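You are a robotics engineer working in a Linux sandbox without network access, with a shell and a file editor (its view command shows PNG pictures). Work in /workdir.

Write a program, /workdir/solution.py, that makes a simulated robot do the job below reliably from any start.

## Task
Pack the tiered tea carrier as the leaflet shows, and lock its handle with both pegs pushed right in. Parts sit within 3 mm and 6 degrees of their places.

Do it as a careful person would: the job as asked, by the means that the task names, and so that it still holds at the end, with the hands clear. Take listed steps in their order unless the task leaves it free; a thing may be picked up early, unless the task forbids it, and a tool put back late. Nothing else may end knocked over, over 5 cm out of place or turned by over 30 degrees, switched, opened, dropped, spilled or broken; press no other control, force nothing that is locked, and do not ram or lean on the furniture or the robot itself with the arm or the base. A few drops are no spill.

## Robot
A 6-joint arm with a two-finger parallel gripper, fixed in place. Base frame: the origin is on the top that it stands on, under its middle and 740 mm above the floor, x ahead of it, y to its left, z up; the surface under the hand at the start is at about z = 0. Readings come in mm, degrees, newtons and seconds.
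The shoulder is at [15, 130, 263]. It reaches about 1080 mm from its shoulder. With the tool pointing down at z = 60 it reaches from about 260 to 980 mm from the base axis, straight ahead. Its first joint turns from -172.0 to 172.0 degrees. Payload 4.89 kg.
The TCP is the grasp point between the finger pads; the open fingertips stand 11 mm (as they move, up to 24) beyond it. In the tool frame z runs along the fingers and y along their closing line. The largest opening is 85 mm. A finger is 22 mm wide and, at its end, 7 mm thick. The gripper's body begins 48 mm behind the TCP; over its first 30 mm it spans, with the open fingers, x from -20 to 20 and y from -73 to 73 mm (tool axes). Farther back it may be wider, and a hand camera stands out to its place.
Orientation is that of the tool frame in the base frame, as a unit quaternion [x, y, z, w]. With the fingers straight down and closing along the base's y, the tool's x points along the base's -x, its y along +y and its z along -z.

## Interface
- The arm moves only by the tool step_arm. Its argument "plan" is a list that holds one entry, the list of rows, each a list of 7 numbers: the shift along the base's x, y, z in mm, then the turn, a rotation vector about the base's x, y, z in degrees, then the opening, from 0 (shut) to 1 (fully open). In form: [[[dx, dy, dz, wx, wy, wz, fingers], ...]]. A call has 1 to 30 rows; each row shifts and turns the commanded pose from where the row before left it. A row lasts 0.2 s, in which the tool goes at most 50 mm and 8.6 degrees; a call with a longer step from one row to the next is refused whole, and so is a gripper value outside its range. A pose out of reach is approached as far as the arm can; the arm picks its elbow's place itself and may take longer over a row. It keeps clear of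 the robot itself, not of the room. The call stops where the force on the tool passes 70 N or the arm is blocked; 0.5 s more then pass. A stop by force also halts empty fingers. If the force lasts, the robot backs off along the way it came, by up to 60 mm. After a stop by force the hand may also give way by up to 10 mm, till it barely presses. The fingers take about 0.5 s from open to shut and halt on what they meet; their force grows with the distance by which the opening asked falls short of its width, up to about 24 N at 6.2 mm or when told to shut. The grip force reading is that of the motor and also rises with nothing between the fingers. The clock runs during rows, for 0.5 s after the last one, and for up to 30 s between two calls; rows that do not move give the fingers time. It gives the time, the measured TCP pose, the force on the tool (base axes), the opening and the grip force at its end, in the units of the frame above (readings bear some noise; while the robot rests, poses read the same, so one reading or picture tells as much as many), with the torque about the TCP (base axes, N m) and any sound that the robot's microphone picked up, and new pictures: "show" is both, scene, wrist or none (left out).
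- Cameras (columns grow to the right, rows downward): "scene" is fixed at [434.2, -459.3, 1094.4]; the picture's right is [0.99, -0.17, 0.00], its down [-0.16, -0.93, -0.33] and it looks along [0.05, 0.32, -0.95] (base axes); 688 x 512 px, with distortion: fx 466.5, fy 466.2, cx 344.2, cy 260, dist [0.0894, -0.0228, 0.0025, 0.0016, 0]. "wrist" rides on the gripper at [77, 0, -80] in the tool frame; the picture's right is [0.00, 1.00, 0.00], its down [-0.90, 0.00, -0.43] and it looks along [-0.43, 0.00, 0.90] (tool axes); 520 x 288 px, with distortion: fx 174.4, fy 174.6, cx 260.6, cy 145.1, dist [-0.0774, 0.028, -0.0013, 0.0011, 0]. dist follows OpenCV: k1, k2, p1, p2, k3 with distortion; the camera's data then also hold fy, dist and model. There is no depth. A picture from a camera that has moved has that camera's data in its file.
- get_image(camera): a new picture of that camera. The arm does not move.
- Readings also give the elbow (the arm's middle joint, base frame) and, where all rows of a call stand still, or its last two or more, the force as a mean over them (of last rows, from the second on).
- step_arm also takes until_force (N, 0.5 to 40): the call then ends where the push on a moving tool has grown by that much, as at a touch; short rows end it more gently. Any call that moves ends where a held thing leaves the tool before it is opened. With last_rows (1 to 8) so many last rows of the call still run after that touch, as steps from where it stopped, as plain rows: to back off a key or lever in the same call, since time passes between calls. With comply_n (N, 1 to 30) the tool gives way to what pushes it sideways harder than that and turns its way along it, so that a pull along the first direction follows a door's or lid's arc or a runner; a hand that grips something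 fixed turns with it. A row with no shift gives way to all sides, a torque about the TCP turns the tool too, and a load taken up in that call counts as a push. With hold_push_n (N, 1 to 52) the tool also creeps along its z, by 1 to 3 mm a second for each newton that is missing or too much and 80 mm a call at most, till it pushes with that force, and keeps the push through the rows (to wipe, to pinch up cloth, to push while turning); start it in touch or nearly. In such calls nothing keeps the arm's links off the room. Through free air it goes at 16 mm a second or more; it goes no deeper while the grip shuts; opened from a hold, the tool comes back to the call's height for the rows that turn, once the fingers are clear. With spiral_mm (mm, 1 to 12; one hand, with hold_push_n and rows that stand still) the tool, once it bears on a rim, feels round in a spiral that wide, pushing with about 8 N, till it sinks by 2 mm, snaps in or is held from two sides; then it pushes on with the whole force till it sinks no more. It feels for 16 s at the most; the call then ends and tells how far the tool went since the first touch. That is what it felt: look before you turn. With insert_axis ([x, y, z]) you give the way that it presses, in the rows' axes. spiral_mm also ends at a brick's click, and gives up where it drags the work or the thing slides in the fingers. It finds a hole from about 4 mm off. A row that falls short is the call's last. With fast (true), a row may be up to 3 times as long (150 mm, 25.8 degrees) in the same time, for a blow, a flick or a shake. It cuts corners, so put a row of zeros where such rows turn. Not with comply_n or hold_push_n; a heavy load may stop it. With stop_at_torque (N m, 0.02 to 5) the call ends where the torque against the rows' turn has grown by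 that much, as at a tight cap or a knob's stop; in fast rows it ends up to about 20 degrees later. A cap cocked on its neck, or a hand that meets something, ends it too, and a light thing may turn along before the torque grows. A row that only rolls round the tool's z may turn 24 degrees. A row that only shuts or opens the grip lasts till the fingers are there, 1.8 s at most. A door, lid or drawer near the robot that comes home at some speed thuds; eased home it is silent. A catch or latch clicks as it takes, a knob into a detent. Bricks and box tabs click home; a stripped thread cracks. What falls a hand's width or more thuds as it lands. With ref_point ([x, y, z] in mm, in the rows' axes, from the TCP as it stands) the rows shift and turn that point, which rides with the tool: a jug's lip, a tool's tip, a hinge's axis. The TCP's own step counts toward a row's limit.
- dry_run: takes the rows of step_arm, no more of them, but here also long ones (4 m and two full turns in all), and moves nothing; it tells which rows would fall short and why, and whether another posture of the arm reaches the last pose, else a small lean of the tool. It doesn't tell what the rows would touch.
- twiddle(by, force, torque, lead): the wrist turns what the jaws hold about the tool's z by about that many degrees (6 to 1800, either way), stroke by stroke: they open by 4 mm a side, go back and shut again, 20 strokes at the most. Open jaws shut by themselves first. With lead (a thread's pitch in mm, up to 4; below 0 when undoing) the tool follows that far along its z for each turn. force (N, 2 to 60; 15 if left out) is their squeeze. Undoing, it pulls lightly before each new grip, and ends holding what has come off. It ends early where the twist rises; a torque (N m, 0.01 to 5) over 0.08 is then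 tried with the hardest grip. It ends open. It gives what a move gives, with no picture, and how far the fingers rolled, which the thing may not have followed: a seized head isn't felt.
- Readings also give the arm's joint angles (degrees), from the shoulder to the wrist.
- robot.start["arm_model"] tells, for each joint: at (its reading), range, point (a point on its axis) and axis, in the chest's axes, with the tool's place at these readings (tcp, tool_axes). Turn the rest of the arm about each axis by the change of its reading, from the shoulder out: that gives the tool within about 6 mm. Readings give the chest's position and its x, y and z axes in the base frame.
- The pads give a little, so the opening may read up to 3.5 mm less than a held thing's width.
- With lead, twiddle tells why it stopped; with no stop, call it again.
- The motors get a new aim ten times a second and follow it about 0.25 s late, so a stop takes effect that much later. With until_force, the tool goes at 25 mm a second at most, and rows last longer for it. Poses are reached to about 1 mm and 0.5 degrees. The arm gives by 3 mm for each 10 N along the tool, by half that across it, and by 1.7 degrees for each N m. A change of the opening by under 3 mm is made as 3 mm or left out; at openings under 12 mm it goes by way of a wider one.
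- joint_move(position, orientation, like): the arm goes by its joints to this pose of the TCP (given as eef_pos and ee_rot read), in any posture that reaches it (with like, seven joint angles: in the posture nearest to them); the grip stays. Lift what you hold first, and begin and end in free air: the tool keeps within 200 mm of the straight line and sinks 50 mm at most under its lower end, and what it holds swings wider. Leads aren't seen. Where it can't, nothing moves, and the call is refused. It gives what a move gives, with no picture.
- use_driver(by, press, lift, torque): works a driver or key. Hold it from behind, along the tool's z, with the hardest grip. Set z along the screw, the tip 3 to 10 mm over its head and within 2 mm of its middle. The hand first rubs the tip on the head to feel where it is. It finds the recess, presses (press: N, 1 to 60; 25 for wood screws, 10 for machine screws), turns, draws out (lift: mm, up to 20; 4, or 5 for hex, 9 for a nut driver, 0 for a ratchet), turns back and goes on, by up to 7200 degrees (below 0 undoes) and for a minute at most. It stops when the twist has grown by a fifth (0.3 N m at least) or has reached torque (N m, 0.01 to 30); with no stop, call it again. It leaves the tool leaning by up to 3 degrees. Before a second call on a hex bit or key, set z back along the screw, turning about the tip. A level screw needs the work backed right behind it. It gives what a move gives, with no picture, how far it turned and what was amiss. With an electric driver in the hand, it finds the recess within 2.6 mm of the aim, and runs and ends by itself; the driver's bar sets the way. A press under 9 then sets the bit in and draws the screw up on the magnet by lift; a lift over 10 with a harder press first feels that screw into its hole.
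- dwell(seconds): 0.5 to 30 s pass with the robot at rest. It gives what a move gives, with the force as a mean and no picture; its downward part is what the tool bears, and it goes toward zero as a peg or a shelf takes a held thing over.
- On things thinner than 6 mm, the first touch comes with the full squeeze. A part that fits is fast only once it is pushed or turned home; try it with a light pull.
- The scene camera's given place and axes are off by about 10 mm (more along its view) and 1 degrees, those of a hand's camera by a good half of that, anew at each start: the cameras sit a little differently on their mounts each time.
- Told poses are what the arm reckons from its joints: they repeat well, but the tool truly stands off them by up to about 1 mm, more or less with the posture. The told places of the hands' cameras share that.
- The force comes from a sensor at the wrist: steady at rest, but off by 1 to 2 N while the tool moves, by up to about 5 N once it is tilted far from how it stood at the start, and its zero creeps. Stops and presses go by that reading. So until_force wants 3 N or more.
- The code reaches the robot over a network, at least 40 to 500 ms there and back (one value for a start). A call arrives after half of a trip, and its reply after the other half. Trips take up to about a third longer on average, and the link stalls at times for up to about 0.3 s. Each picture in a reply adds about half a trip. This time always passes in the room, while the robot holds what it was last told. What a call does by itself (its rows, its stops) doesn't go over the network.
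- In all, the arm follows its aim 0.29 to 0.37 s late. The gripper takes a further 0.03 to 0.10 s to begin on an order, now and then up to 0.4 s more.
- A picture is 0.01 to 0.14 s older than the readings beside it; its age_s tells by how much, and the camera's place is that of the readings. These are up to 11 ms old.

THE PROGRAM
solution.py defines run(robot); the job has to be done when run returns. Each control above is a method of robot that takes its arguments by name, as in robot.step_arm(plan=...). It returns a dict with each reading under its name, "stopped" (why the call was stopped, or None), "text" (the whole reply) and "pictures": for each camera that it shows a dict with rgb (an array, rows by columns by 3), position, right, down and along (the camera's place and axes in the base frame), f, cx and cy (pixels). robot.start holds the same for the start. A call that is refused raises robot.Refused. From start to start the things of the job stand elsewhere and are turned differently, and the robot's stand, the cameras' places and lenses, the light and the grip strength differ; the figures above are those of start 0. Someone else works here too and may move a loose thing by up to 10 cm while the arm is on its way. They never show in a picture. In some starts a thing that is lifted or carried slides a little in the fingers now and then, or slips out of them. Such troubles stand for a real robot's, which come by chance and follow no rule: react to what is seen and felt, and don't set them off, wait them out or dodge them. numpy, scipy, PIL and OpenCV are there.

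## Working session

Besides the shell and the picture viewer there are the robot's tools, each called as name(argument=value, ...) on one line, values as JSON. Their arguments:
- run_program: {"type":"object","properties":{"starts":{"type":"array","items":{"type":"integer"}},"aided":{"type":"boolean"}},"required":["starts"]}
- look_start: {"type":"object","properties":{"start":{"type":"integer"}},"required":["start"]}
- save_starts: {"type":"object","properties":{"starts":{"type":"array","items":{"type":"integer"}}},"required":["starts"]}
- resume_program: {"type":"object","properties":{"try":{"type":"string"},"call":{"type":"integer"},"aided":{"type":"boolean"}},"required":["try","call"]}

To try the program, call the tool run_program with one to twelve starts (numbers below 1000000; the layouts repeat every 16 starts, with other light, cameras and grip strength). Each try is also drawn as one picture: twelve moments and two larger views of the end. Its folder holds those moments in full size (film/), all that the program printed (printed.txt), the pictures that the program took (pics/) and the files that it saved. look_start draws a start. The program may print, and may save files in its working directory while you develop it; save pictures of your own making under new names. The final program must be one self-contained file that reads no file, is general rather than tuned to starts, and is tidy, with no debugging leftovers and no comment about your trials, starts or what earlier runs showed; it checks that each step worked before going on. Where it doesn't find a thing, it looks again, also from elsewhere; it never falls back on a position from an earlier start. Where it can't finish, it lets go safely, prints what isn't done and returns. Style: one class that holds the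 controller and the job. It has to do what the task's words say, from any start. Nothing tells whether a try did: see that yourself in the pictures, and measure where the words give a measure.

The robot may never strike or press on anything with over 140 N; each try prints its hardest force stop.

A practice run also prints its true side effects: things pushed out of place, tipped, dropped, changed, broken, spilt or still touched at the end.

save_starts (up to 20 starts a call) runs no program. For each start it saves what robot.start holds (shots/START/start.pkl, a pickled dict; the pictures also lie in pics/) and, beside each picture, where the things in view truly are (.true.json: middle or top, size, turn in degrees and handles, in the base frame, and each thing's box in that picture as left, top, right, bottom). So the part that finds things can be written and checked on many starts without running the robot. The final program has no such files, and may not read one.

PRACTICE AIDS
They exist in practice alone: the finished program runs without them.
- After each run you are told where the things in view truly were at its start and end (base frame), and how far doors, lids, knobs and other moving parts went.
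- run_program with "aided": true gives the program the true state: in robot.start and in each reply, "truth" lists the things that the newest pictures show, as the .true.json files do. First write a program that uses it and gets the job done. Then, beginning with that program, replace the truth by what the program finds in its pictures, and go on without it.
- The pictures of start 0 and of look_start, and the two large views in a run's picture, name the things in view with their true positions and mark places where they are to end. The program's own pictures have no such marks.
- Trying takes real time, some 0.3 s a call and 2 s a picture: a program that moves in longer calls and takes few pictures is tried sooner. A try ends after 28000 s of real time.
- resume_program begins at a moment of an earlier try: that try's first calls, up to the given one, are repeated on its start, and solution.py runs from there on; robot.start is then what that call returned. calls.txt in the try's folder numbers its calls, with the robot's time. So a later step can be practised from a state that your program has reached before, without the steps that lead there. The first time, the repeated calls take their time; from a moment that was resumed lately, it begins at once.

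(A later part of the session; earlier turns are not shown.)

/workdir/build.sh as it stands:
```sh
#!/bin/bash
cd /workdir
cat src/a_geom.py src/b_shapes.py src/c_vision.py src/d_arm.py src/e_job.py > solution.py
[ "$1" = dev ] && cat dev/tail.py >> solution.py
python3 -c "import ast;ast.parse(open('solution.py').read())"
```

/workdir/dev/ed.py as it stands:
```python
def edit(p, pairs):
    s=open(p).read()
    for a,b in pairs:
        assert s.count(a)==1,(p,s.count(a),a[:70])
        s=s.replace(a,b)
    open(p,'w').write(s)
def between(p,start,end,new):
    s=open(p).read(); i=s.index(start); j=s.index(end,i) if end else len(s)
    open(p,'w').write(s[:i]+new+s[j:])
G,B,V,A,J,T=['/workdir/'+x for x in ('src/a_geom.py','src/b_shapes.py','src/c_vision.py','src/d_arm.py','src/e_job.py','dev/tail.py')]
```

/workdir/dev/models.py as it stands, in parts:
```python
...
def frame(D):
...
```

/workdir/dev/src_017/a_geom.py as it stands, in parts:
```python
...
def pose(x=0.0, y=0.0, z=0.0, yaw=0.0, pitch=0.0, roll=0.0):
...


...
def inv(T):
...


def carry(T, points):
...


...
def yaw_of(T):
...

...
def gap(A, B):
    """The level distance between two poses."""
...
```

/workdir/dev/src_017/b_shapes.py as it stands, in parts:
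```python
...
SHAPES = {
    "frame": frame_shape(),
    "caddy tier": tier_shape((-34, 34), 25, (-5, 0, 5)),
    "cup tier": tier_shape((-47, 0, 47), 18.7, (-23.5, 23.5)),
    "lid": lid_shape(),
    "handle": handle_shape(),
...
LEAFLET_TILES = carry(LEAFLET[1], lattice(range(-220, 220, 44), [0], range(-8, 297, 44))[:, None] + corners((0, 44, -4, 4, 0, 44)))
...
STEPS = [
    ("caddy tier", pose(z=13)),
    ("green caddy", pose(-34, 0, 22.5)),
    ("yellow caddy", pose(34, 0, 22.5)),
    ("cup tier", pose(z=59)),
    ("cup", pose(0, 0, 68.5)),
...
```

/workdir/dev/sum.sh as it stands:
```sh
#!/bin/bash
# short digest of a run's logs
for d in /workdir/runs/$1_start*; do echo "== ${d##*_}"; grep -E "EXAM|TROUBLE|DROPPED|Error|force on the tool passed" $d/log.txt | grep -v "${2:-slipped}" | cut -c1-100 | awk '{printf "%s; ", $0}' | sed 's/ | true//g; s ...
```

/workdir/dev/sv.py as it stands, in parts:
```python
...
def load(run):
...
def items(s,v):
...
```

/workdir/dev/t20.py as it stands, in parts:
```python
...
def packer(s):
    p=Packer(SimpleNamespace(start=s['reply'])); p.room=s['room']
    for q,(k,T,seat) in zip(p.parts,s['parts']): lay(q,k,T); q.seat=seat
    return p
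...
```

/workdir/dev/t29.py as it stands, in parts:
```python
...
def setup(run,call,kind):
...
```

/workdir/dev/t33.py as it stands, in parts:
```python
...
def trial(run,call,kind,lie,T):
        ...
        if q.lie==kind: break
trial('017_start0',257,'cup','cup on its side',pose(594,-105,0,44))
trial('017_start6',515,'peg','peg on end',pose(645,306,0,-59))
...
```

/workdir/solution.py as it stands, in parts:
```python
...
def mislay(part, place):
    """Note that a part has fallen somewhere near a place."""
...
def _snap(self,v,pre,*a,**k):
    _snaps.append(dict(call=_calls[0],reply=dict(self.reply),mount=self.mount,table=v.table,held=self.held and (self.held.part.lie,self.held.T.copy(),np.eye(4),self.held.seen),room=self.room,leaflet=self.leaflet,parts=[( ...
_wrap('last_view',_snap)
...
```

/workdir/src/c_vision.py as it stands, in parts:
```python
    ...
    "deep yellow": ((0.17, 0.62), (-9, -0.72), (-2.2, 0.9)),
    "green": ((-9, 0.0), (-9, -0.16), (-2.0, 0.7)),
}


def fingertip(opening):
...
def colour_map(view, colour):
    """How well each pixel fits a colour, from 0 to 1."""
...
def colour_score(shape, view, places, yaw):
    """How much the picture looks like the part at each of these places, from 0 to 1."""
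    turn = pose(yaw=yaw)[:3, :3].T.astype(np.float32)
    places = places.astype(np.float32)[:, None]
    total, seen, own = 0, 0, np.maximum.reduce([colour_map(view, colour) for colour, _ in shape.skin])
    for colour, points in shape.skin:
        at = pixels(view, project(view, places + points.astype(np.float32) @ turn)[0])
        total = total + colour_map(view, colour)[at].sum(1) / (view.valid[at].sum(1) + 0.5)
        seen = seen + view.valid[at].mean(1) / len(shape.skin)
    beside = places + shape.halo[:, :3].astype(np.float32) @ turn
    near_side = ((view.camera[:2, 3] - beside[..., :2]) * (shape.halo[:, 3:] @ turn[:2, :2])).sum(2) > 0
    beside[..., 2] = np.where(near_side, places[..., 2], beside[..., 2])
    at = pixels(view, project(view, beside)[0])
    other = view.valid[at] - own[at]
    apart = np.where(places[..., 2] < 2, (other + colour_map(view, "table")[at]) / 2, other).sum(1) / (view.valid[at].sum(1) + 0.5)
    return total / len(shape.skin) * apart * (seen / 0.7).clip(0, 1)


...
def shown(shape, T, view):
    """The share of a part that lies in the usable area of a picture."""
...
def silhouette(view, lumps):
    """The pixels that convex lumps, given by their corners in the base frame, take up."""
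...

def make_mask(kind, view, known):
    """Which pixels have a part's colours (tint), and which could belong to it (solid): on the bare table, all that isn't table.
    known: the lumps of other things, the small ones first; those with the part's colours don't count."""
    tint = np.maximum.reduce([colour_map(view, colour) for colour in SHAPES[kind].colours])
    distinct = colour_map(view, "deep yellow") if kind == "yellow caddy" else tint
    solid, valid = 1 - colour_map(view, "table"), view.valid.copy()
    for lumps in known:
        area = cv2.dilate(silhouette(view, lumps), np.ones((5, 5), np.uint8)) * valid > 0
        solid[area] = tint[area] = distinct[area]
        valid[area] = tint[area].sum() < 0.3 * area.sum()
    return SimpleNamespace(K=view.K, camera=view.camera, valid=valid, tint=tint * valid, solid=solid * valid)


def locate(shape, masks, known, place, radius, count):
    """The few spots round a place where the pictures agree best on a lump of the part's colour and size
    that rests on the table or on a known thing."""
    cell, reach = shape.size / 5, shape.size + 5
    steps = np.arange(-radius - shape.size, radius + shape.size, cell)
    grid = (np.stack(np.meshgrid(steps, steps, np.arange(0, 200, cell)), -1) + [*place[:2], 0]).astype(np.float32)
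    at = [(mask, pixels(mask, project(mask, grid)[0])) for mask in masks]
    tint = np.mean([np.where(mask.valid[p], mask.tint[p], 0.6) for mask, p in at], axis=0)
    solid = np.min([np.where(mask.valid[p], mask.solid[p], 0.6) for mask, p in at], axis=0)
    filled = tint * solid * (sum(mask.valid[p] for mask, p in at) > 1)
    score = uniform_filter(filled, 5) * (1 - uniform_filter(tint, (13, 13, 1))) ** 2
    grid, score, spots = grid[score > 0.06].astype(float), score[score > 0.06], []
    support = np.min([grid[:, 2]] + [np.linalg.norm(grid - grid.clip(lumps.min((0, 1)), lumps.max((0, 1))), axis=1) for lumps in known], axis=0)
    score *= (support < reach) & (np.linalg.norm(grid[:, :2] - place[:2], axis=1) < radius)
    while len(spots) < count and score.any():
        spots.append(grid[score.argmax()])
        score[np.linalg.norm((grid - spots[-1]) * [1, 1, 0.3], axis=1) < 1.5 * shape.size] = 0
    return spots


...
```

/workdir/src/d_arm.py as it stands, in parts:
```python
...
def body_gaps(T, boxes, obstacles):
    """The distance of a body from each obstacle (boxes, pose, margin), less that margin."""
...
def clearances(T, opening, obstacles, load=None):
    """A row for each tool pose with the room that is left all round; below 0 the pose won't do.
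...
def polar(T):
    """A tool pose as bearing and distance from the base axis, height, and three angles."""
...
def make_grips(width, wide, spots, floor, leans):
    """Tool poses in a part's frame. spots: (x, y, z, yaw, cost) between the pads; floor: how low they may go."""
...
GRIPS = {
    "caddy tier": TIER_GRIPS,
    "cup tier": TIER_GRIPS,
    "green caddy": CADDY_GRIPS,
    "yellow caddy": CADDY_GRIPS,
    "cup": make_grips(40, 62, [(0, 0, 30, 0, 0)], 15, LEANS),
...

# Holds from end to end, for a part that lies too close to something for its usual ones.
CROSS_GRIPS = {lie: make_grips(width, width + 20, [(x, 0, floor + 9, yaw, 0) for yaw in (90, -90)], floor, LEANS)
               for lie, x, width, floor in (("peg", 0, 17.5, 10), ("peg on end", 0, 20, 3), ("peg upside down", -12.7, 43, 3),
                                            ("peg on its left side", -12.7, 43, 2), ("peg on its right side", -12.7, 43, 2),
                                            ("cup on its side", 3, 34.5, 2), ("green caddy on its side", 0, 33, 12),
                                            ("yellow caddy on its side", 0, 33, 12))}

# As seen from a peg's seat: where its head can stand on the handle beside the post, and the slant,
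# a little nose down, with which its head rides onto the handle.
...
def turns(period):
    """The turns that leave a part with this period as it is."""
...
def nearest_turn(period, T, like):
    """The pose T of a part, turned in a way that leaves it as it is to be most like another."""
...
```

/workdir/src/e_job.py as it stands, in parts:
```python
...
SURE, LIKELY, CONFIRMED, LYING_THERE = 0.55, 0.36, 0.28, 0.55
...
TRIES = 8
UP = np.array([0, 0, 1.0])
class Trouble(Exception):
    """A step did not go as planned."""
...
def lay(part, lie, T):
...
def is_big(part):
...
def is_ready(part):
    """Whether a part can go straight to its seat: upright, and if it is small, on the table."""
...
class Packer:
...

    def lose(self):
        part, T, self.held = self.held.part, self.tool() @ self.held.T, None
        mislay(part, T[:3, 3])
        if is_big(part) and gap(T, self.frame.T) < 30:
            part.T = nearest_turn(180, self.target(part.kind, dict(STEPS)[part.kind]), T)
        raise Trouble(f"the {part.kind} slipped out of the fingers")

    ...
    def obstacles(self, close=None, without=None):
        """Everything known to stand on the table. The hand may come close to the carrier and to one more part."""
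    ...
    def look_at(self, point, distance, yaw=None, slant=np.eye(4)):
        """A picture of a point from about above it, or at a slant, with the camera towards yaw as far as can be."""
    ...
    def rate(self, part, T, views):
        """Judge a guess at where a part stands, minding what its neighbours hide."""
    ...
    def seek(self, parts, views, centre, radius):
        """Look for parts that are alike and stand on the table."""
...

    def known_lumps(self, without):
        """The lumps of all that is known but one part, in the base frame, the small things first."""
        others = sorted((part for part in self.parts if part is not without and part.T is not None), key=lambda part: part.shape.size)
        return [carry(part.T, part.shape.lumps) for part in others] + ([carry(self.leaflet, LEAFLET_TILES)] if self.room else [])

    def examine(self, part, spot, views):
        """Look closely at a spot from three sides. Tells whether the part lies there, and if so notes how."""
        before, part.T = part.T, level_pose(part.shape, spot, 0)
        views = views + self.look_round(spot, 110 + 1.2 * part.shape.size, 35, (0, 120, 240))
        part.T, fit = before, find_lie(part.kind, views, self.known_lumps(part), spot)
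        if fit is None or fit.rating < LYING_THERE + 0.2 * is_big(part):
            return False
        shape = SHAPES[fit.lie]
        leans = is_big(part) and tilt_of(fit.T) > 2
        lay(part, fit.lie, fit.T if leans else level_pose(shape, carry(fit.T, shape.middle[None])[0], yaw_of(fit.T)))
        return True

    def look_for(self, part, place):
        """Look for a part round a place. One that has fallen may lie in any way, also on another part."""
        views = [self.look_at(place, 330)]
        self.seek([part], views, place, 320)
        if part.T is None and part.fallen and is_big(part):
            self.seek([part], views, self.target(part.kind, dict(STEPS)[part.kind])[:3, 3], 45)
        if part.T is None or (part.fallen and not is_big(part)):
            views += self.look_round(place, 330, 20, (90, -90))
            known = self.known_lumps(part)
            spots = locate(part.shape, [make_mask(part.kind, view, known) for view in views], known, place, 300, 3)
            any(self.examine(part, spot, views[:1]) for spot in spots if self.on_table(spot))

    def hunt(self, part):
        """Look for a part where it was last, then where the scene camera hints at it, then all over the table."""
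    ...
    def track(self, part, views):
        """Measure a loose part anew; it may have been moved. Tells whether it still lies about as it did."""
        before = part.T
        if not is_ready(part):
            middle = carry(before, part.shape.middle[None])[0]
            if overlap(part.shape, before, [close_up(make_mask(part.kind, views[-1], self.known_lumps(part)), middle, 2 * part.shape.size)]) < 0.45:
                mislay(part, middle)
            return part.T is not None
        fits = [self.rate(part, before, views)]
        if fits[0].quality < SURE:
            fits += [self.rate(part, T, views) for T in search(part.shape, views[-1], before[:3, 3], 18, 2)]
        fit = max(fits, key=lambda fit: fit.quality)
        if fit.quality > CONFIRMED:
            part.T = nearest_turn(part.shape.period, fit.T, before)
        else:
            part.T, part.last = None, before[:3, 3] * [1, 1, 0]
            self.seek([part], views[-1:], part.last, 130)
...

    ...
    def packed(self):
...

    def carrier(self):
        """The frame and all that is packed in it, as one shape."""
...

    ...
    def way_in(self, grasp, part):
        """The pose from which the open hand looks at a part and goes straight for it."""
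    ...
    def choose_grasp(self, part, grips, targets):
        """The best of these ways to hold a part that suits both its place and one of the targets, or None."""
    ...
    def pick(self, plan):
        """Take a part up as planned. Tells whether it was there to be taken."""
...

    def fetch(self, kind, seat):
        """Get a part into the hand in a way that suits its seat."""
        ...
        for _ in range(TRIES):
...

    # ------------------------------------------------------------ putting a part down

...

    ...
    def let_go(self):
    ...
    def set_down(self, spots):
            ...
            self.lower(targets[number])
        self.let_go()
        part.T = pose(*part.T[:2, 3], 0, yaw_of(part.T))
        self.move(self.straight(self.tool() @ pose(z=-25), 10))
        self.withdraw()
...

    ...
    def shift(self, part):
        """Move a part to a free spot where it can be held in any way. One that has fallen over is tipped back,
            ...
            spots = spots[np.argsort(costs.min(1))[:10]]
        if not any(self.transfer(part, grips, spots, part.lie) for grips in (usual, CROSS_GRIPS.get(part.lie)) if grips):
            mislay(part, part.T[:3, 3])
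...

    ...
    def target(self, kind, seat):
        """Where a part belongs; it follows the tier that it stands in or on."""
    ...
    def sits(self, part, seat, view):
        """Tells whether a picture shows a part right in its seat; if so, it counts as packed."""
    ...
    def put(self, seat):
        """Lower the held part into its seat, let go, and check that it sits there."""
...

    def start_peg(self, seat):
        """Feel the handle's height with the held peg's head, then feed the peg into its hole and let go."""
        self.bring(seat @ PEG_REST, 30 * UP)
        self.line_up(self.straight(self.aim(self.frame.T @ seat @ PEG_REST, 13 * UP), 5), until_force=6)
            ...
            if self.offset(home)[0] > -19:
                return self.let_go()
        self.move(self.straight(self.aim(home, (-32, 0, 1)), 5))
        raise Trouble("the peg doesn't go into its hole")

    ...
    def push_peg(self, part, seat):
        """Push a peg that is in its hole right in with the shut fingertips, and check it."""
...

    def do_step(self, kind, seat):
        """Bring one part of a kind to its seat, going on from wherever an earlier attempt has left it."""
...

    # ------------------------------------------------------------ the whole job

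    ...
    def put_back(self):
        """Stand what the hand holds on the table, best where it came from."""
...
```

run_program(starts=[0,6,1,2,4,8], aided=true)

```text
start 0: the program ran to its end; ended at 2214 s after 882 calls; force stops 0; side effects: none; picture: runs/019_start0/film.png
truly, at the start (base frame, mm): carrier frame middle [523.0, -25.0, 84.0], turned 46.0 degrees; caddy tier middle [413.0, 185.0, 26.0], turned -90.0 degrees; green tea caddy middle [337.0, -29.0, 17.0], turned -76.0 degrees; yellow tea caddy middle [260.0, 300.0, 17.0], turned 5.0 degrees; cup tier middle [218.0, 104.0, 26.0], turned -40.0 degrees; tasting cup middle [729.0, -485.0, 17.0], turned 174.0 degrees; tasting cup middle [691.0, -370.0, 17.0], turned -95.0 degrees; tasting cup middle [798.0, -224.0, 17.0], turned 94.0 degrees; carrier lid middle [719.0, -125.0, 16.0], turned 136.0 degrees; carrier handle middle [317.0, -134.0, 26.0], turned 133.0 degrees; locking peg middle [458.0, -195.0, 10.0], turned 52.0 degrees; locking peg middle [533.0, -196.0, 10.0], turned -171.0 degrees
truly, at the end (base frame, mm): carrier frame middle [523.0, -24.0, 84.0], turned 46.0 degrees; caddy tier middle [523.0, -23.0, 39.0], turned -134.0 degrees; cup tier middle [524.0, -24.0, 85.0], turned 46.0 degrees; carrier lid middle [523.0, -24.0, 121.0], turned 46.0 degrees; carrier handle middle [523.0, -24.0, 165.0], turned 46.0 degrees; locking peg middle [614.0, 72.0, 8.0], turned -60.0 degrees; locking peg middle [461.0, -87.0, 161.0], turned -134.0 degrees; tea carrier leaflet middle [850.0, 45.0, 133.0], turned -49.0 degrees
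Not done, because there is no way to hold the peg. Still to be packed: peg.

start 6: the program ran to its end; ended at 1483 s after 562 calls; force stops 0; side effects: none; picture: runs/019_start6/film.png
truly, at the start (base frame, mm): carrier frame middle [473.0, 367.0, 84.0], turned 83.0 degrees; caddy tier middle [244.0, 446.0, 26.0], turned -174.0 degrees; green tea caddy middle [124.0, 200.0, 17.0], turned 142.0 degrees; yellow tea caddy middle [67.0, 375.0, 17.0], turned -99.0 degrees; cup tier middle [279.0, 215.0, 26.0], turned -14.0 degrees; tasting cup middle [894.0, 280.0, 17.0], turned 61.0 degrees; tasting cup middle [949.0, 419.0, 17.0], turned 121.0 degrees; tasting cup middle [704.0, 191.0, 17.0], turned -18.0 degrees; carrier lid middle [736.0, 362.0, 16.0], turned -156.0 degrees; carrier handle middle [568.0, 154.0, 26.0], turned 137.0 degrees; locking peg middle [596.0, 395.0, 10.0], turned -76.0 degrees; locking peg middle [786.0, 241.0, 10.0], turned -86.0 degrees
truly, at the end (base frame, mm): carrier frame middle [474.0, 368.0, 84.0], turned 83.0 degrees; caddy tier middle [474.0, 367.0, 39.0], turned -97.0 degrees; cup tier middle [473.0, 367.0, 85.0], turned -97.0 degrees; carrier lid middle [474.0, 367.0, 121.0], turned -97.0 degrees; carrier handle middle [473.0, 368.0, 165.0], turned -97.0 degrees; locking peg middle [738.0, 511.0, 8.0], turned 51.0 degrees; locking peg middle [463.0, 280.0, 161.0], turned -97.0 degrees; tea carrier leaflet middle [805.0, 637.0, 133.0], turned -5.0 degrees
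Not done, because there is no way to hold the peg. Still to be packed: peg.

start 1: the program ran to its end; ended at 4513 s after 1810 calls; force stops 0; side effects: none; picture: runs/019_start1/film.png
truly, at the start (base frame, mm): carrier frame middle [527.0, 391.0, 84.0], turned 30.0 degrees; caddy tier middle [240.0, 387.0, 26.0], turned 86.0 degrees; green tea caddy middle [-42.0, 260.0, 17.0], turned 19.0 degrees; yellow tea caddy middle [30.0, 341.0, 17.0], turned -3.0 degrees; cup tier middle [157.0, 185.0, 26.0], turned -25.0 degrees; tasting cup middle [773.0, 337.0, 17.0], turned -111.0 degrees; tasting cup middle [925.0, 361.0, 17.0], turned -128.0 degrees; tasting cup middle [825.0, 417.0, 17.0], turned 147.0 degrees; carrier lid middle [689.0, 97.0, 16.0], turned -67.0 degrees; carrier handle middle [420.0, 154.0, 26.0], turned -149.0 degrees; locking peg middle [704.0, 324.0, 10.0], turned -111.0 degrees; locking peg middle [710.0, 247.0, 10.0], turned -103.0 degrees
truly, at the end (base frame, mm): carrier frame middle [527.0, 391.0, 84.0], turned 30.0 degrees; caddy tier middle [527.0, 392.0, 39.0], turned 30.0 degrees; green tea caddy middle [497.0, 375.0, 38.0], turned -68.0 degrees; yellow tea caddy middle [556.0, 410.0, 38.0], turned -117.0 degrees; cup tier middle [157.0, 185.0, 26.0], turned -25.0 degrees; tasting cup middle [773.0, 337.0, 17.0], turned -111.0 degrees; tasting cup middle [925.0, 361.0, 17.0], turned -128.0 degrees; tasting cup middle [825.0, 417.0, 17.0], turned 147.0 degrees; carrier lid middle [689.0, 97.0, 16.0], turned -67.0 degrees; carrier handle middle [420.0, 154.0, 26.0], turned -149.0 degrees; locking peg middle [704.0, 324.0, 10.0], turned -111.0 degrees; locking peg middle [710.0, 247.0, 10.0],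 turned -103.0 degrees; tea carrier leaflet middle [716.0, 623.0, 133.0], turned 4.0 degrees
Not done, because the yellow caddy can't be taken up. Still to be packed: yellow caddy, cup tier, cup, cup, cup, lid, handle, peg, peg.

start 2: the program ran to its end; ended at 829 s after 320 calls; force stops 0; side effects: none; picture: runs/019_start2/film.png
truly, at the start (base frame, mm): carrier frame middle [526.0, -50.0, 84.0], turned 37.0 degrees; caddy tier middle [454.0, 126.0, 26.0], turned -149.0 degrees; green tea caddy middle [168.0, 248.0, 17.0], turned 143.0 degrees; yellow tea caddy middle [416.0, 263.0, 17.0], turned -148.0 degrees; cup tier middle [234.0, -16.0, 26.0], turned -41.0 degrees; tasting cup middle [624.0, -353.0, 17.0], turned 40.0 degrees; tasting cup middle [749.0, -434.0, 17.0], turned 125.0 degrees; tasting cup middle [804.0, -327.0, 17.0], turned 40.0 degrees; carrier lid middle [755.0, -155.0, 16.0], turned -118.0 degrees; carrier handle middle [460.0, -197.0, 26.0], turned -50.0 degrees; locking peg middle [583.0, -157.0, 10.0], turned 28.0 degrees; locking peg middle [644.0, -276.0, 10.0], turned -114.0 degrees; tea carrier leaflet middle [909.0, -5.0, 133.0], turned -45.0 degrees
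truly, at the end (base frame, mm): carrier frame middle [526.0, -50.0, 84.0], turned 37.0 degrees; caddy tier middle [525.0, -51.0, 39.0], turned 37.0 degrees; cup tier middle [525.0, -50.0, 85.0], turned -143.0 degrees; tasting cup middle [526.0, -50.0, 84.0], turned -33.0 degrees; tasting cup middle [751.0, -435.0, 17.0], turned 77.0 degrees; tasting cup middle [488.0, -78.0, 84.0], turned 93.0 degrees; carrier lid middle [755.0, -155.0, 16.0], turned -118.0 degrees; carrier handle middle [460.0, -197.0, 26.0], turned -50.0 degrees; locking peg middle [583.0, -157.0, 10.0], turned 28.0 degrees; locking peg middle [644.0, -276.0, 10.0], turned -114.0 degrees
Not done, because the arm was stopped (stopped in row 20: the force on the tool changed by as much as was asked; the commanded pose now lies on the row's line, as far along as the tool got). Still to be packed: cup, cup, lid, handle, peg, peg.

start 4: the program ran to its end; ended at 676 s after 237 calls; force stops 0; side effects: none; picture: runs/019_start4/film.png
truly, at the start (base frame, mm): carrier frame middle [543.0, 62.0, 84.0], turned 145.0 degrees; caddy tier middle [351.0, 172.0, 26.0], turned -109.0 degrees; green tea caddy middle [231.0, 262.0, 17.0], turned -46.0 degrees; yellow tea caddy middle [196.0, 378.0, 17.0], turned -78.0 degrees; cup tier middle [248.0, -25.0, 26.0], turned -29.0 degrees; tasting cup middle [639.0, -411.0, 17.0], turned -139.0 degrees; tasting cup middle [766.0, -393.0, 17.0], turned -90.0 degrees; tasting cup middle [824.0, -341.0, 17.0], turned 43.0 degrees; carrier lid middle [685.0, -106.0, 16.0], turned 85.0 degrees; carrier handle middle [389.0, -279.0, 26.0], turned 127.0 degrees; locking peg middle [554.0, -251.0, 10.0], turned 178.0 degrees; locking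 peg middle [617.0, -335.0, 10.0], turned -8.0 degrees
truly, at the end (base frame, mm): carrier frame middle [542.0, 62.0, 84.0], turned 145.0 degrees; caddy tier middle [543.0, 62.0, 39.0], turned 145.0 degrees; cup tier middle [248.0, -25.0, 26.0], turned -29.0 degrees; tasting cup middle [639.0, -411.0, 17.0], turned -139.0 degrees; tasting cup middle [824.0, -341.0, 17.0], turned 43.0 degrees; carrier lid middle [685.0, -106.0, 16.0], turned 85.0 degrees; carrier handle middle [389.0, -279.0, 26.0], turned 127.0 degrees; locking peg middle [617.0, -335.0, 10.0], turned -8.0 degrees; tea carrier leaflet middle [919.0, -14.0, 133.0], turned -45.0 degrees
Not done, because the fingers didn't close on the yellow caddy. Still to be packed: yellow caddy, cup tier, cup, cup, cup, lid, handle, peg, peg.

start 8: the program ran to its end; ended at 901 s after 357 calls; force stops 0; side effects: none; picture: runs/019_start8/film.png
truly, at the start (base frame, mm): carrier frame middle [497.0, 329.0, 84.0], turned -140.0 degrees; caddy tier middle [210.0, 520.0, 26.0], turned -119.0 degrees; green tea caddy middle [61.0, 342.0, 17.0], turned -7.0 degrees; yellow tea caddy middle [61.0, 465.0, 17.0], turned -73.0 degrees; cup tier middle [229.0, 228.0, 26.0], turned -23.0 degrees; tasting cup middle [812.0, 146.0, 17.0], turned -125.0 degrees; tasting cup middle [880.0, 295.0, 17.0], turned 162.0 degrees; tasting cup middle [563.0, 69.0, 17.0], turned -153.0 degrees; carrier lid middle [718.0, 331.0, 16.0], turned -93.0 degrees; carrier handle middle [391.0, 74.0, 26.0], turned 12.0 degrees; locking peg middle [624.0, 191.0, 10.0], turned -174.0 degrees; locking peg middle [736.0, 133.0, 10.0], turned -61.0 degrees
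truly, at the end (base frame, mm): carrier frame middle [497.0, 329.0, 84.0], turned -140.0 degrees; caddy tier middle [497.0, 329.0, 39.0], turned -140.0 degrees; green tea caddy middle [472.0, 308.0, 38.0], turned 17.0 degrees; yellow tea caddy middle [523.0, 351.0, 38.0], turned -29.0 degrees; cup tier middle [229.0, 228.0, 26.0], turned -23.0 degrees; tasting cup middle [812.0, 146.0, 17.0], turned -125.0 degrees; tasting cup middle [880.0, 295.0, 17.0], turned 162.0 degrees; tasting cup middle [563.0, 69.0, 17.0], turned -153.0 degrees; carrier lid middle [718.0, 331.0, 16.0], turned -93.0 degrees; carrier handle middle [391.0, 74.0, 26.0], turned 12.0 degrees; locking peg middle [624.0, 191.0, 10.0], turned -174.0 degrees; locking peg middle [736.0, 133.0, 10.0], turned -61.0 degrees
Not done, because the fingers didn't close on the yellow caddy. Still to be packed: yellow caddy, cup tier, cup, cup, cup, lid, handle, peg, peg.
```

```bash
cd /workdir && dev/sum.sh 019 slipped 1000
```

```text
== start0
[36] D caddy tier (1 0 141); [70] D yellow caddy (34 1 122); [86] yellow caddy on its side r0.17 t 0 z 38 err (169 -129 -15); [92] yellow caddy r0.66 t 0 z 38 ; [119] yellow caddy r0.90 t 0 z 17 ; [148] D cup tier (-1 0 164); [196] D cup (48 -1 129); [211] cup 4 none (541 76 5) ([556.0, 9.0, 84.0], 0); [217] cup on its side r0.31 t 0 z 84 err (-33 -16 -65); [223] cup 4 none (406 -79 196) ([492.0, -59.0, 84.0], 0); [236] cup on its side r0.55 t 0 z 84 err (-518 490 -43); [243] ! fingers didn't close on the cup; [266] cup on its side r0.54 t 0 z 84 err (-502 170 -6); [272] cup on its side r0.49 t 0 z 84 err (-507 155 -64); [272] !re is no clear way; [276] cup upside down 3 r0.55 t 0 z 84 err (-471 168 0); [296] cup 4 none (409 -595 0) ([492.0, -59.0, 84.0], 0); [303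] cup 4 none (279 -466 0) ([492.0, -59.0, 84.0], 0); [309] cup r0.70 t 0 z 84 err (-159 -479 -5); [325] cup r0.58 t 0 z 84 err (-245 -434 -12); [331] ! fingers didn't close on the cup; [347] cup on its side r0.54 t 0 z 84 err 

== start1
[38] D caddy tier (-1 -0 90); [74] D yellow caddy (33 1 122); [91] yellow caddy on its side r0.52 t 0 z 38 err (0 3 -7); [97] yellow caddy 4 none (469 334 6) ([556.0, 410.0, 38.0], 0); [149] yellow caddy 4 none (29 179 58) ([556.0, 410.0, 38.0], 0); [162] yellow caddy r0.75 t 0 z 38 ; [180] yellow caddy upside down r0.60 t 0 z 38 err (4 -7 14); [200] yellow caddy r0.80 t 0 z 38 ; [216] yellow caddy on its side r0.52 t 0 z 38 err (7 -14 -0); [223] yellow caddy r0.80 t 0 z 38 ; [239] yellow caddy 4 none (557 416 64) ([556.0, 410.0, 38.0], 0); [245] yellow caddy 4 none (464 335 0) ([556.0, 410.0, 38.0], 0); [291] yellow caddy 4 none (81 162 81) ([556.0, 410.0, 38.0], 0); [304] yellow caddy r0.81 t 0 z 38 ; [320] yellow caddy on its side r0.48 t 0 z 38 err (4 -13 21); [383] yellow caddy on its side r0.65 t 0 z 38 err (20 -21 172); [399] yellow caddy r0.71 t 0 z 38 ; [417] yellow caddy upside down r0.60 t 0 z 38 err (4 -7 13); [421] ! yellow caddy can't be taken up; [436] yellow caddy r0.79

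== start2
[37] D caddy tier (0 0 152); [89] D yellow caddy (34 0 143); [105] yellow caddy r0.63 t 0 z 38 ; [132] yellow caddy r0.88 t 0 z 17 ; [161] D cup tier (-0 0 135); [198] D cup (-47 0 180); [214] cup r0.60 t 0 z 84 err (169 257 120); [225] ! arm was stopped (stopped in row 22: the force on the tool changed by as much as wa; [247] ! arm was stopped (stopped in row 20: the force on the tool changed by as much as wa; [253] ! arm was stopped (stopped in row 20: the force on the tool changed by as much as wa; [275] ! arm was stopped (stopped in row 20: the force on the tool changed by as much as wa; [281] ! arm was stopped (stopped in row 21: the force on the tool changed by as much as wa; [303] ! arm was stopped (stopped in row 21: the force on the tool changed by as much as wa; [309] ! arm was stopped (stopped in row 20: the force on the tool changed by as much as wa; 

== start4
[38] D caddy tier (0 1 138); [73] D yellow caddy (32 0 181); [88] yellow caddy 4 none (538 93 23) ([515.0, 81.0, 38.0], 0); [96] !re is no clear way; [102] yellow caddy on its side 3 r0.59 t 0 z 38 err (531 -486 0); [103] !re is no way to hold the yellow caddy; [113] !re is no clear way; [117] yellow caddy upside down 3 r0.58 t 0 z 38 err (543 -478 12); [118] !re is no way to hold the yellow caddy; [128] !re is no clear way; [133] yellow caddy on its side 3 r0.64 t 0 z 38 err (484 -556 63); [139] ! fingers didn't close on the yellow caddy; [148] !re is no clear way; [154] yellow caddy on its side 3 r0.60 t 0 z 38 err (463 -543 29); [161] ! fingers didn't close on the yellow caddy; [175] !re is no clear way; [181] yellow caddy upside down 3 r0.67 tilt 179 z 89 None; [189] ! fingers didn't close on the yellow caddy; [198] !re is no clear way; [204] yellow caddy on its side 3 r0.62 t 0 z 38 err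 (495 -548 43); [212] ! fingers didn't close on the yellow caddy; [221] !re is no clear way; [22

== start6
[39] D caddy tier (0 0 136); [57] D green caddy (-34 -1 159); [74] green caddy r0.81 t 0 z 38 ; [102] green caddy r0.91 t 0 z 17 ; [150] D cup tier (1 -1 142); [168] D cup (-1 1 156); [184] cup r0.79 t 0 z 84 ; [194] ! arm was stopped (stopped in row 20: the force on the tool changed by as much as wa; [252] D lid (-1 0 152); [272] D handle (-0 -0 183); [289] D peg (-109 17 181); [305] peg on its left side r0.71 t 90 z 8 err (2 -0 -0); [354] peg on its left side r0.67 t 90 z 8 err (2 0 -0); [383] peg on its left side r0.73 t 90 z 8 ; [409] peg on its left side r0.54 t 90 z 8 err (2 -2 2); [415] peg on its left side r0.69 t 90 z 8 err (1 -2 -1); [443] peg on end r0.72 t 90 z 22 err (2 0 0); [473] peg r0.75 t 0 z 10 ; [483] D peg (109 -21 181); [499] peg on its left side r0.73 t 90 z 8 ; [500] !re is no way to hold the peg; [514] peg on its left side r0.69 t 90 z 8 ; [515] !re is no way to hold the peg; [529] peg on its left side r0.72 t 90 z 8 ; [530] !re is no way to hold the peg; [544]

== start8
[38] D caddy tier (1 -0 89); [75] D yellow caddy (34 1 122); [91] yellow caddy on its side r0.18 t 0 z 38 err (191 -25 -15); [98] yellow caddy 4 none (246 236 64) ([523.0, 351.0, 38.0], 0); [107] yellow caddy 4 none (523 357 75) ([523.0, 351.0, 38.0], 0); [116] !re is no clear way; [122] yellow caddy on its side 3 r0.74 t 0 z 38 err (539 -22 92); [130] ! fingers didn't close on the yellow caddy; [141] !re is no clear way; [149] !re is no clear way; [158] !re is no clear way; [166] !re is no clear way; [174] !re is no clear way; [188] yellow caddy 4 none (104 156 64) ([523.0, 351.0, 38.0], 0); [201] yellow caddy upside down r0.55 t 0 z 38 err (-157 -536 -6); [207] ! fingers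 didn't close on the yellow caddy; [231] yellow caddy 4 none (381 612 64) ([523.0, 351.0, 38.0], 0); [245] yellow caddy r0.69 t 0 z 38 err (-127 -528 68); [251] ! fingers didn't close on the yellow caddy; [267] !re is no clear way; [274] yellow caddy upside down 3 r0.66 t 0 z 38 err (568 -293 41); [282] ! fingers didn
```

```bash
cd /workdir/dev && export OMP_NUM_THREADS=1 OPENBLAS_NUM_THREADS=1; grep -h "hunted peg" ../runs/019_start0/log.txt | tail -1; grep -h "hunted peg" ../runs/019_start6/log.txt | tail -1; cat > t36.py <<'EOF'
from t29 import *
import re
for run in ('019_start0','019_start6'):
    m=re.findall(r'\[(\d+)\] hunted (peg[a-z ]*) \((.*)\)',open(f'/workdir/runs/{run}/log.txt').read())[-1]; x,y,z,yaw,_=map(float,m[2].split())
    S,s,p=setup(run,int(m[0]),'peg'); q=[q for q in p.parts if q.kind=='peg' and q.seat is None][0]; lay(q,m[1],pose(x,y,z,yaw))
    print(run,'in frame',(inv(p.frame.T)@q.T)[:2,3].round(),round(yaw_of(inv(p.frame.T)@q.T)),'in leaflet',(inv(p.leaflet)@q.T)[:2,3].round(),round(yaw_of(inv(p.leaflet)@q.T)))
    for g in (GRIPS[q.lie],CROSS_GRIPS[q.lie]):
        cl=clearances(q.T@g.poses,g.wide,p.obstacles(q)); o=np.argsort(-cl.min(1))[:4]
        print([(int(polar(g.poses[i])[3].round()),int(polar(g.poses[i])[4].round()),float(cl[i].min().round()),int(cl[i].argmin()),p.way_in(q.T@g.poses[i],q) is not None) for i in o],cl.shape)
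EOF
python3 t36.py; cat > t35.py <<'EOF'
from t29 import *
import collections
R=collections.defaultdict(list)
for d in sorted(glob.glob('/workdir/runs/014_start*')):
    S=pickle.load(open(d+'/snaps.pkl','rb'))
    for s,nx in zip(S[7:],S[8:]):
        if s['held'] or s['parts'][0][1] is None: continue
        n=sum(x[2] is not None for x in nx['parts']); was=sum(x[2] is not None for x in s['parts'])
        if was==n: continue
        for m,tag in ((n,'absent'),(n-1,'there')):
            if m>9: continue
            p=packer(dict(s,parts=nx['parts'])); kind,seat=STEPS[m-1]
            if SHAPES[kind].period==180: continue
            v=vw(s); T=p.target(kind,seat)
            q=min([q for q in p.parts if q.kind==kind and (tag=='there')==(q.seat is not None)],key=lambda q:0 if q.T is None else gap(q.T,T)); q.seat=None
            if shown(SHAPES[kind],T,v)<0.6: continue
            f=p.rate(q,T,[v]); R[kind,tag].append((f.quality,f.share))
for k,v in sorted(R.items()): print(k,len(v),np.percentile(v,[0,50,100],axis=0).round(2).T.tolist())
EOF
python3 t35.py
```

```text
[879] hunted peg (622 62 0 111 0)
[559] hunted peg on its left side (747 520 0 49 0)
019_start0 in frame [131. -11.] 65 in leaflet [-169. -131.] 160
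('cup', 'absent') 36 [[0.0, 0.0, 0.04], [0.01, 0.08, 0.64]]
('cup', 'there') 36 [[0.52, 0.7, 0.91], [0.64, 0.9, 0.97]]
('green caddy', 'absent') 12 [[0.0, 0.0, 0.0], [0.04, 0.14, 0.33]]
('green caddy', 'there') 12 [[0.7, 0.85, 0.9], [0.81, 0.92, 0.96]]
('yellow caddy', 'absent') 12 [[0.0, 0.01, 0.03], [0.1, 0.22, 0.31]]
('yellow caddy', 'there') 12 [[0.13, 0.26, 0.36], [0.63, 0.92, 0.94]]Traceback (most recent call last):
  File "/workdir/dev/t36.py", line 9, in <module>
    print([(int(polar(g.poses[i])[3].round()),int(polar(g.poses[i])[4].round()),float(cl[i].min().round()),int(cl[i].argmin()),p.way_in(q.T@g.poses[i],q) is not None) for i in o],cl.shape)
                                                                                                                               ~~~~~~~~^^^^^^^^^^^^^^^^^^
  File "<string>", line 396, in way_in
AttributeError: 'NoneType' object has no attribute 'wide'
```

```bash
cd /workdir/dev && export OMP_NUM_THREADS=1 OPENBLAS_NUM_THREADS=1; python3 - <<'EOF'
exec(open('/workdir/dev/ed.py').read())
edit(V,[('''    "green": ((-9, 0.0), (-9, -0.16), (-2.0, 0.7)),
}
''','''    "green": ((-9, 0.0), (-9, -0.16), (-2.0, 0.7)),
}
UNLIKE_GOLD = {"yellow": "deep yellow"}
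'''),
("np.maximum.reduce([colour_map(view, colour) for colour, _ in shape.skin])","np.maximum.reduce([colour_map(view, UNLIKE_GOLD.get(colour, colour)) for colour, _ in shape.skin])"),
('''    distinct = colour_map(view, "deep yellow") if kind == "yellow caddy" else tint
''','''    distinct = np.maximum.reduce([colour_map(view, UNLIKE_GOLD.get(colour, colour)) for colour in SHAPES[kind].colours])
''')])
EOF
python3 t35.py | tail -2; sed -i 's/        cl=clearances/        q.grips=g; cl=clearances/' t36.py; python3 t36.py
```

```text
('yellow caddy', 'absent') 12 [[0.0, 0.01, 0.05], [0.1, 0.22, 0.31]]
('yellow caddy', 'there') 12 [[0.18, 0.36, 0.61], [0.63, 0.92, 0.94]]
019_start0 in frame [131. -11.] 65 in leaflet [-169. -131.] 160
[(0, 32, -4.0, 24, False), (180, -32, -4.0, 24, False), (0, 32, -5.0, 24, False), (180, -32, -5.0, 24, False)] (44, 51)
[(90, -24, -15.0, 24, False), (90, -16, -19.0, 24, False), (-90, 8, -23.0, 33, False), (90, -8, -23.0, 33, False)] (22, 51)
019_start6 in frame [ 183. -254.] -34 in leaflet [-43. -92.] 58
[(180, 32, -7.0, 22, True), (0, -32, -7.0, 22, True), (0, -24, -9.0, 22, False), (180, 24, -9.0, 22, False)] (28, 51)
[(-90, 40, -10.0, 22, False), (90, -40, -10.0, 22, False), (-90, 32, -11.0, 22, False), (90, -32, -11.0, 22, False)] (22, 51)
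```

```bash
cd /workdir/dev && python3 - <<'EOF'
exec(open('/workdir/dev/ed.py').read())
between(A,'# Holds from end to end','# As seen from a peg','''
def spare_grips(width, x, floor, across, skew):
    """Holds that are only good for moving a part; one that is askew turns the part as the fingers close."""
    yaws = [(across + turn + share * skew, abs(share)) for turn in (0, 180) for share in (0, -0.5, 0.5, -1, 1)]
    spots = [(*pose(x, 0, floor + 9, yaw)[:3] @ [-back, 0, 0, 1], yaw, cost + back / 5) for yaw, cost in yaws for back in (0, 5)]
    return make_grips(width, width + 22, spots, floor, (0, -12, -24, -36))


# For a part that lies too close to something for its usual holds.
SPARE_GRIPS = {
    "peg": [spare_grips(16, 0, 3, 0, 32), spare_grips(17.5, 0, 10, 90, 32)],
    "peg on end": [spare_grips(16, 0, 3, 0, 32), spare_grips(20, 0, 3, 90, 32)],
    "peg upside down": [spare_grips(16, 0, 3, 0, 32), spare_grips(43, -12.7, 3, 90, 4)],
    "cup on its side": [spare_grips(39, 0, 8, 0, 20), spare_grips(34.5, 3, 2, 90, 16)],
    **{f"peg on its {side} side": [spare_grips(20, 0, 3, 0, 32), spare_grips(43, -12.7, 2, 90, 4)] for side in ("left", "right")},
    **{f"{colour} caddy on its side": [spare_grips(47.5, 0, 12, 0, 20), spare_grips(33, 0, 12, 90, 16)] for colour in ("green", "yellow")},
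}

''')
between(V,'def make_mask(','def locate(','''def before_table(view, outline):
    """The pixels whose lines of sight end on the table."""
    rays = np.c_[outline[:, 0], np.zeros(len(outline))] - view.camera[:3, 3]
    sides = np.cross(np.roll(rays, -1, axis=0), rays)
    sides *= np.sign(sides[0] @ rays.mean(0))
    rows, columns = np.ogrid[:view.valid.shape[0], :view.valid.shape[1]]
    return np.all([a * columns + b * rows + c > 0 for a, b, c in sides @ view.camera[:3, :3] @ inv(view.K)], axis=0)


def make_mask(kind, view, known):
    """Which pixels have a part's colours (tint), and which could belong to it (solid): on the bare table, all that isn't table.
    known: the table's outline and the lumps of other things, the small ones first; those with the part's colours don't count."""
    tint = np.maximum.reduce([colour_map(view, colour) for colour in SHAPES[kind].colours])
    distinct = np.maximum.reduce([colour_map(view, UNLIKE_GOLD.get(colour, colour)) for colour in SHAPES[kind].colours])
    solid, valid = 1 - colour_map(view, "table"), view.valid * before_table(view, known.outline)
    for lumps in known.things:
        area = cv2.dilate(silhouette(view, lumps), np.ones((5, 5), np.uint8)) * valid > 0
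        solid[area] = tint[area] = distinct[area]
        valid[area] = tint[area].sum() < 0.3 * area.sum()
    return SimpleNamespace(K=view.K, camera=view.camera, valid=valid, tint=tint * valid, solid=solid * valid)


''')
edit(V,[('''    support = np.min([grid[:, 2]] + [np.linalg.norm(grid - grid.clip(lumps.min((0, 1)), lumps.max((0, 1))), axis=1) for lumps in known], axis=0)
''','''    support = grid[:, 2]
    for lump in itertools.chain(*known.things):
        support = np.minimum(support, np.linalg.norm(grid - grid.clip(lump.min(0), lump.max(0)), axis=1))
''')])
s=open(J).read().replace('self.known_lumps(part)','self.surroundings(part)'); open(J,'w').write(s)
edit(J,[
('''    def known_lumps(self, without):
        """The lumps of all that is known but one part, in the base frame, the small things first."""
''','''    def surroundings(self, without):
        """The table's outline, and the lumps of all that is known but one part, in the base frame, the small things first."""
'''),
('''        return [carry(part.T, part.shape.lumps) for part in others] + ([carry(self.leaflet, LEAFLET_TILES)] if self.room else [])
''','''        leaflet = [carry(self.leaflet, LEAFLET_TILES)] if self.room else []
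        return SimpleNamespace(outline=self.outline, things=[carry(part.T, part.shape.lumps) for part in others] + leaflet)
'''),
('''        shape = SHAPES[fit.lie]
        leans =''','''        shape = SHAPES[fit.lie]
        if min(carry(fit.T, shape.lumps)[..., 2].min(), body_gaps(fit.T[None], shape.boxes, self.obstacles(without=part)).min()) > 9:
            return False
        leans ='''),
('''        if is_big(part) and gap(T, self.frame.T) < 30:
            part.T = nearest_turn(180, self.target(part.kind, dict(STEPS)[part.kind]), T)
''','''        target = self.target(*self.next_step())
        if part.kind != "peg" and gap(T, target) < 25:
            part.T = nearest_turn(part.shape.period, target, T)
'''),
('''    def lose(self):
''','''    def lose(self):
        """Note that the held part has slipped out. Right over its seat, it has most likely fallen into it."""
'''),
('''        if part.T is None and part.fallen and is_big(part):
            self.seek([part], views, self.target(part.kind, dict(STEPS)[part.kind])[:3, 3], 45)
        if part.T is None or (part.fallen and not is_big(part)):
''','''        kind, seat = self.next_step()
        if part.T is None and part.fallen and part.kind == kind != "peg":
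            self.seek([part], views, self.frame.T[:3, 3] + seat[2, 3] * UP, 50)
        if part.T is None or (part.fallen and not is_big(part) and part.T[2, 3] < 2):
'''),
('''        if not is_ready(part):
            middle = carry(before''','''        if part.lie != part.kind:
            middle = carry(before'''),
('''        if fit.quality > CONFIRMED:
            part.T = nearest''','''        if fit.quality > (CONFIRMED if is_ready(part) else CONFIRMED / 2):
            part.T = nearest'''),
('''    def carrier(self):''','''    def next_step(self):
        return STEPS[len(self.packed()) - 1]

    def carrier(self):'''),
("for grips in (usual, CROSS_GRIPS.get(part.lie)) if grips):","for grips in [usual, *SPARE_GRIPS.get(part.lie, ())]):"),
])
between(J,'    def fetch(self','    # ------------------------------------------------------------ putting a part down','''    def fetch(self, loose, targets):
        """Go for one of some parts that are alike, to hold it in a way that suits one of the targets; if none can be held so, shift one."""
        loose.sort(key=lambda part: gap(part.T, targets[0]))
        plan = next(filter(None, (self.choose_grasp(part, GRIPS[part.kind], targets) for part in loose if is_ready(part))), None)
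        if plan:
            self.pick(plan)
        else:
            self.shift(loose[0])

''')
between(J,'    def do_step(self','    # ------------------------------------------------------------ the whole job','''    def check_seat(self, part, seat):
        """Look whether a part that has got near its seat by itself sits right."""
        view = self.look_at(part.T[:3, 3] + part.shape.height * UP, 200, yaw_of(part.T) + 40)
        return self.track(part, [view]) and self.sits(part, nearest_turn(part.shape.period, seat, inv(self.frame.T) @ part.T), view)

    def do_step(self, kind, seat):
        """Bring one part of a kind to its seat, going on from wherever an earlier attempt has left it."""
        loose = [part for part in self.parts if part.kind == kind and part.seat is None]
        if self.held and self.held.part.grips is not GRIPS[kind]:
            self.put_back()
        for _ in range(TRIES):
            if self.held:
                return self.insert_peg(seat) if kind == "peg" else self.put(seat)
            for part in loose:
                if part.T is None:
                    self.hunt(part)
                if part.lie == kind and np.linalg.norm((part.T - self.target(kind, seat))[:3, 3]) < 25:
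                    if kind == "peg":
                        return self.push_peg(part, seat)
                    if self.check_seat(part, seat):
                        return
            if all(part.T is not None for part in loose):
                self.fetch(loose, self.target(kind, seat) @ turns(SHAPES[kind].period))
        raise Trouble(f"the {kind} can't be taken up")

''')
edit(J,[('''    def start_peg(self, seat):
        """Feel the handle's height with the held peg's head, then feed the peg into its hole and let go."""
''','''    def insert_peg(self, seat):
        """Feel the handle's height with the held peg's head, feed the peg into its hole, let go, and push it home."""
        part = self.held.part
'''),
('''                return self.let_go()
''','''                self.let_go()
                return self.push_peg(part, seat)
''')])
EOF
sed -n '/def examine/,/def hunt/p' ../src/e_job.py; sed -n '/    def sits/,/    def put/p' ../src/e_job.py
```

```text
    def examine(self, part, spot, views):
        """Look closely at a spot from three sides. Tells whether the part lies there, and if so notes how."""
        before, part.T = part.T, level_pose(part.shape, spot, 0)
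        views = views + self.look_round(spot, 110 + 1.2 * part.shape.size, 35, (0, 120, 240))
        part.T, fit = before, find_lie(part.kind, views, self.surroundings(part), spot)
        if fit is None or fit.rating < LYING_THERE + 0.2 * is_big(part):
            return False
        shape = SHAPES[fit.lie]
        if min(carry(fit.T, shape.lumps)[..., 2].min(), body_gaps(fit.T[None], shape.boxes, self.obstacles(without=part)).min()) > 9:
            return False
        leans = is_big(part) and tilt_of(fit.T) > 2
        lay(part, fit.lie, fit.T if leans else level_pose(shape, carry(fit.T, shape.middle[None])[0], yaw_of(fit.T)))
        return True

    def look_for(self, part, place):
        """Look for a part round a place. One that has fallen may lie in any way, also on another part."""
        views = [self.look_at(place, 330)]
        self.seek([part], views, place, 320)
        kind, seat = self.next_step()
        if part.T is None and part.fallen and part.kind == kind != "peg":
            self.seek([part], views, self.frame.T[:3, 3] + seat[2, 3] * UP, 50)
        if part.T is None or (part.fallen and not is_big(part) and part.T[2, 3] < 2):
            views += self.look_round(place, 330, 20, (90, -90))
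            known = self.surroundings(part)
            spots = locate(part.shape, [make_mask(part.kind, view, known) for view in views], known, place, 300, 3)
            any(self.examine(part, spot, views[:1]) for spot in spots if self.on_table(spot))

    def hunt(self, part):
    def sits(self, part, seat, view):
        """Tells whether a picture shows a part right in its seat; if so, it counts as packed."""
        kind = part.kind
        off, share = self.measure_seat(part, seat, view)
        if share < 0.4 or np.linalg.norm(off[:2, 3]) > 2.5 or off[2, 3] > 2.2 or tilt_of(off) > (2 if "tier" in kind or kind == "lid" else 5):
            if share < 0.4 or not is_big(part):
                mislay(part, part.T[:3, 3])
            return False
        part.seat = inv(self.frame.T) @ self.target(kind, seat) @ (pose(*off[:2, 3], 0, yaw_of(off)) if "tier" in kind else np.eye(4))
        self.set_frame(self.frame.T)
        return True

    def put(self, seat):
```

```bash
cd /workdir/dev && export OMP_NUM_THREADS=1 OPENBLAS_NUM_THREADS=1; python3 - <<'EOF'
exec(open('/workdir/dev/ed.py').read())
edit(J,[('''            if share < 0.4 or not is_big(part):
                mislay(part, part.T[:3, 3])
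            return False
''','''            part.fallen = True
            if share < 0.4:
                mislay(part, part.T[:3, 3])
            return False
''')])
edit(T,[("leaflet=self.leaflet,","leaflet=self.leaflet,outline=self.outline,")])
edit('/workdir/dev/t20.py',[("p.room=s['room']\n","p.room=s['room']; p.outline=s.get('outline',np.float32([[[-1500,-1500]],[[1500,-1500]],[[1500,1500]],[[-1500,1500]]]))\n")])
EOF
sed -i 's/known_lumps/surroundings/' t22.py; python3 t22.py peg,cup,caddy | tail -1
python3 - <<'EOF'
s=open('t33.py').read(); s=s[:s.index("trial('017_start0'")]+"""
trial('019_start0',879,'peg','peg',pose(622,62,0,111))
trial('019_start6',559,'peg','peg on its left side',pose(747,520,0,49))
trial('017_start0',257,'cup','cup on its side',pose(594,-105,0,44))
"""
open('t33.py','w').write(s)
EOF
time python3 t33.py; cd ..; ./build.sh dev; python3 -m pyflakes solution.py 2>&1 | head -5
```

```text
48 52
peg [622.  62.] 111
there is no way to hold the peg
peg on its left side [747. 520.] 49
  pick peg on its left side 20 [ 37. 856.  29.  81. -24.  -0.] ->  peg on its left side [531. 168.] 150 [  19.  507.   29. -178.  -24.    0.]
  pick peg on its left side 20 [ 18. 514.  27. 150. -48.   0.] ->  peg on end [279. 405.] -150 [ 64. 470.  30. 120.  42.   0.]
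  pick peg on end 16 [  62.  460.   27. -150.    0.    0.] ->  peg on end [643. 388.] 90 [ 34. 700.  27.  90.   0.   0.]
  pick peg on end 16 [ 32. 689.  27.  90. -48.   0.] ->  peg [643. 388.] -60 [ 32. 699.  30. -60.  42.   0.]
cup on its side [ 594. -105.] 44
  pick cup on its side 34.5 [-11. 548.  26. 134. -12.   0.] ->  cup on its side [ 551. -309.] 30 [-32. 584.  26. 120. -12.   0.]
  pick cup on its side 39 [-33. 576.  30.  30. -40.   0.] ->  cup [444. 170.] 60 [ 25. 429.  30.  60.  45.  -0.]
python3.13: No module named pyflakes
real	0m14.815s
user	0m14.165s
sys	0m0.564s
```

```bash
cd /workdir/dev && export OMP_NUM_THREADS=1 OPENBLAS_NUM_THREADS=1; python3 - <<'EOF'
exec(open('/workdir/dev/ed.py').read())
edit(A,[("[-back, 0, 0, 1], yaw, cost + back / 5) for yaw, cost in yaws for back in (0, 5)]","[off, 0, 0, 1], yaw, cost + abs(off) / 5) for yaw, cost in yaws for off in (0, -5, 5)]"),
("spots, floor, (0, -12, -24, -36))","spots, floor, (0, -18, 18, -34, 34))")])
EOF
/usr/bin/time -v python3 t33.py 2>&1 | grep -E "^peg|^cup|pick|way|Maximum res|Elapsed" | head -5; cd ..; ./build.sh dev
```

```text
(no output)
```

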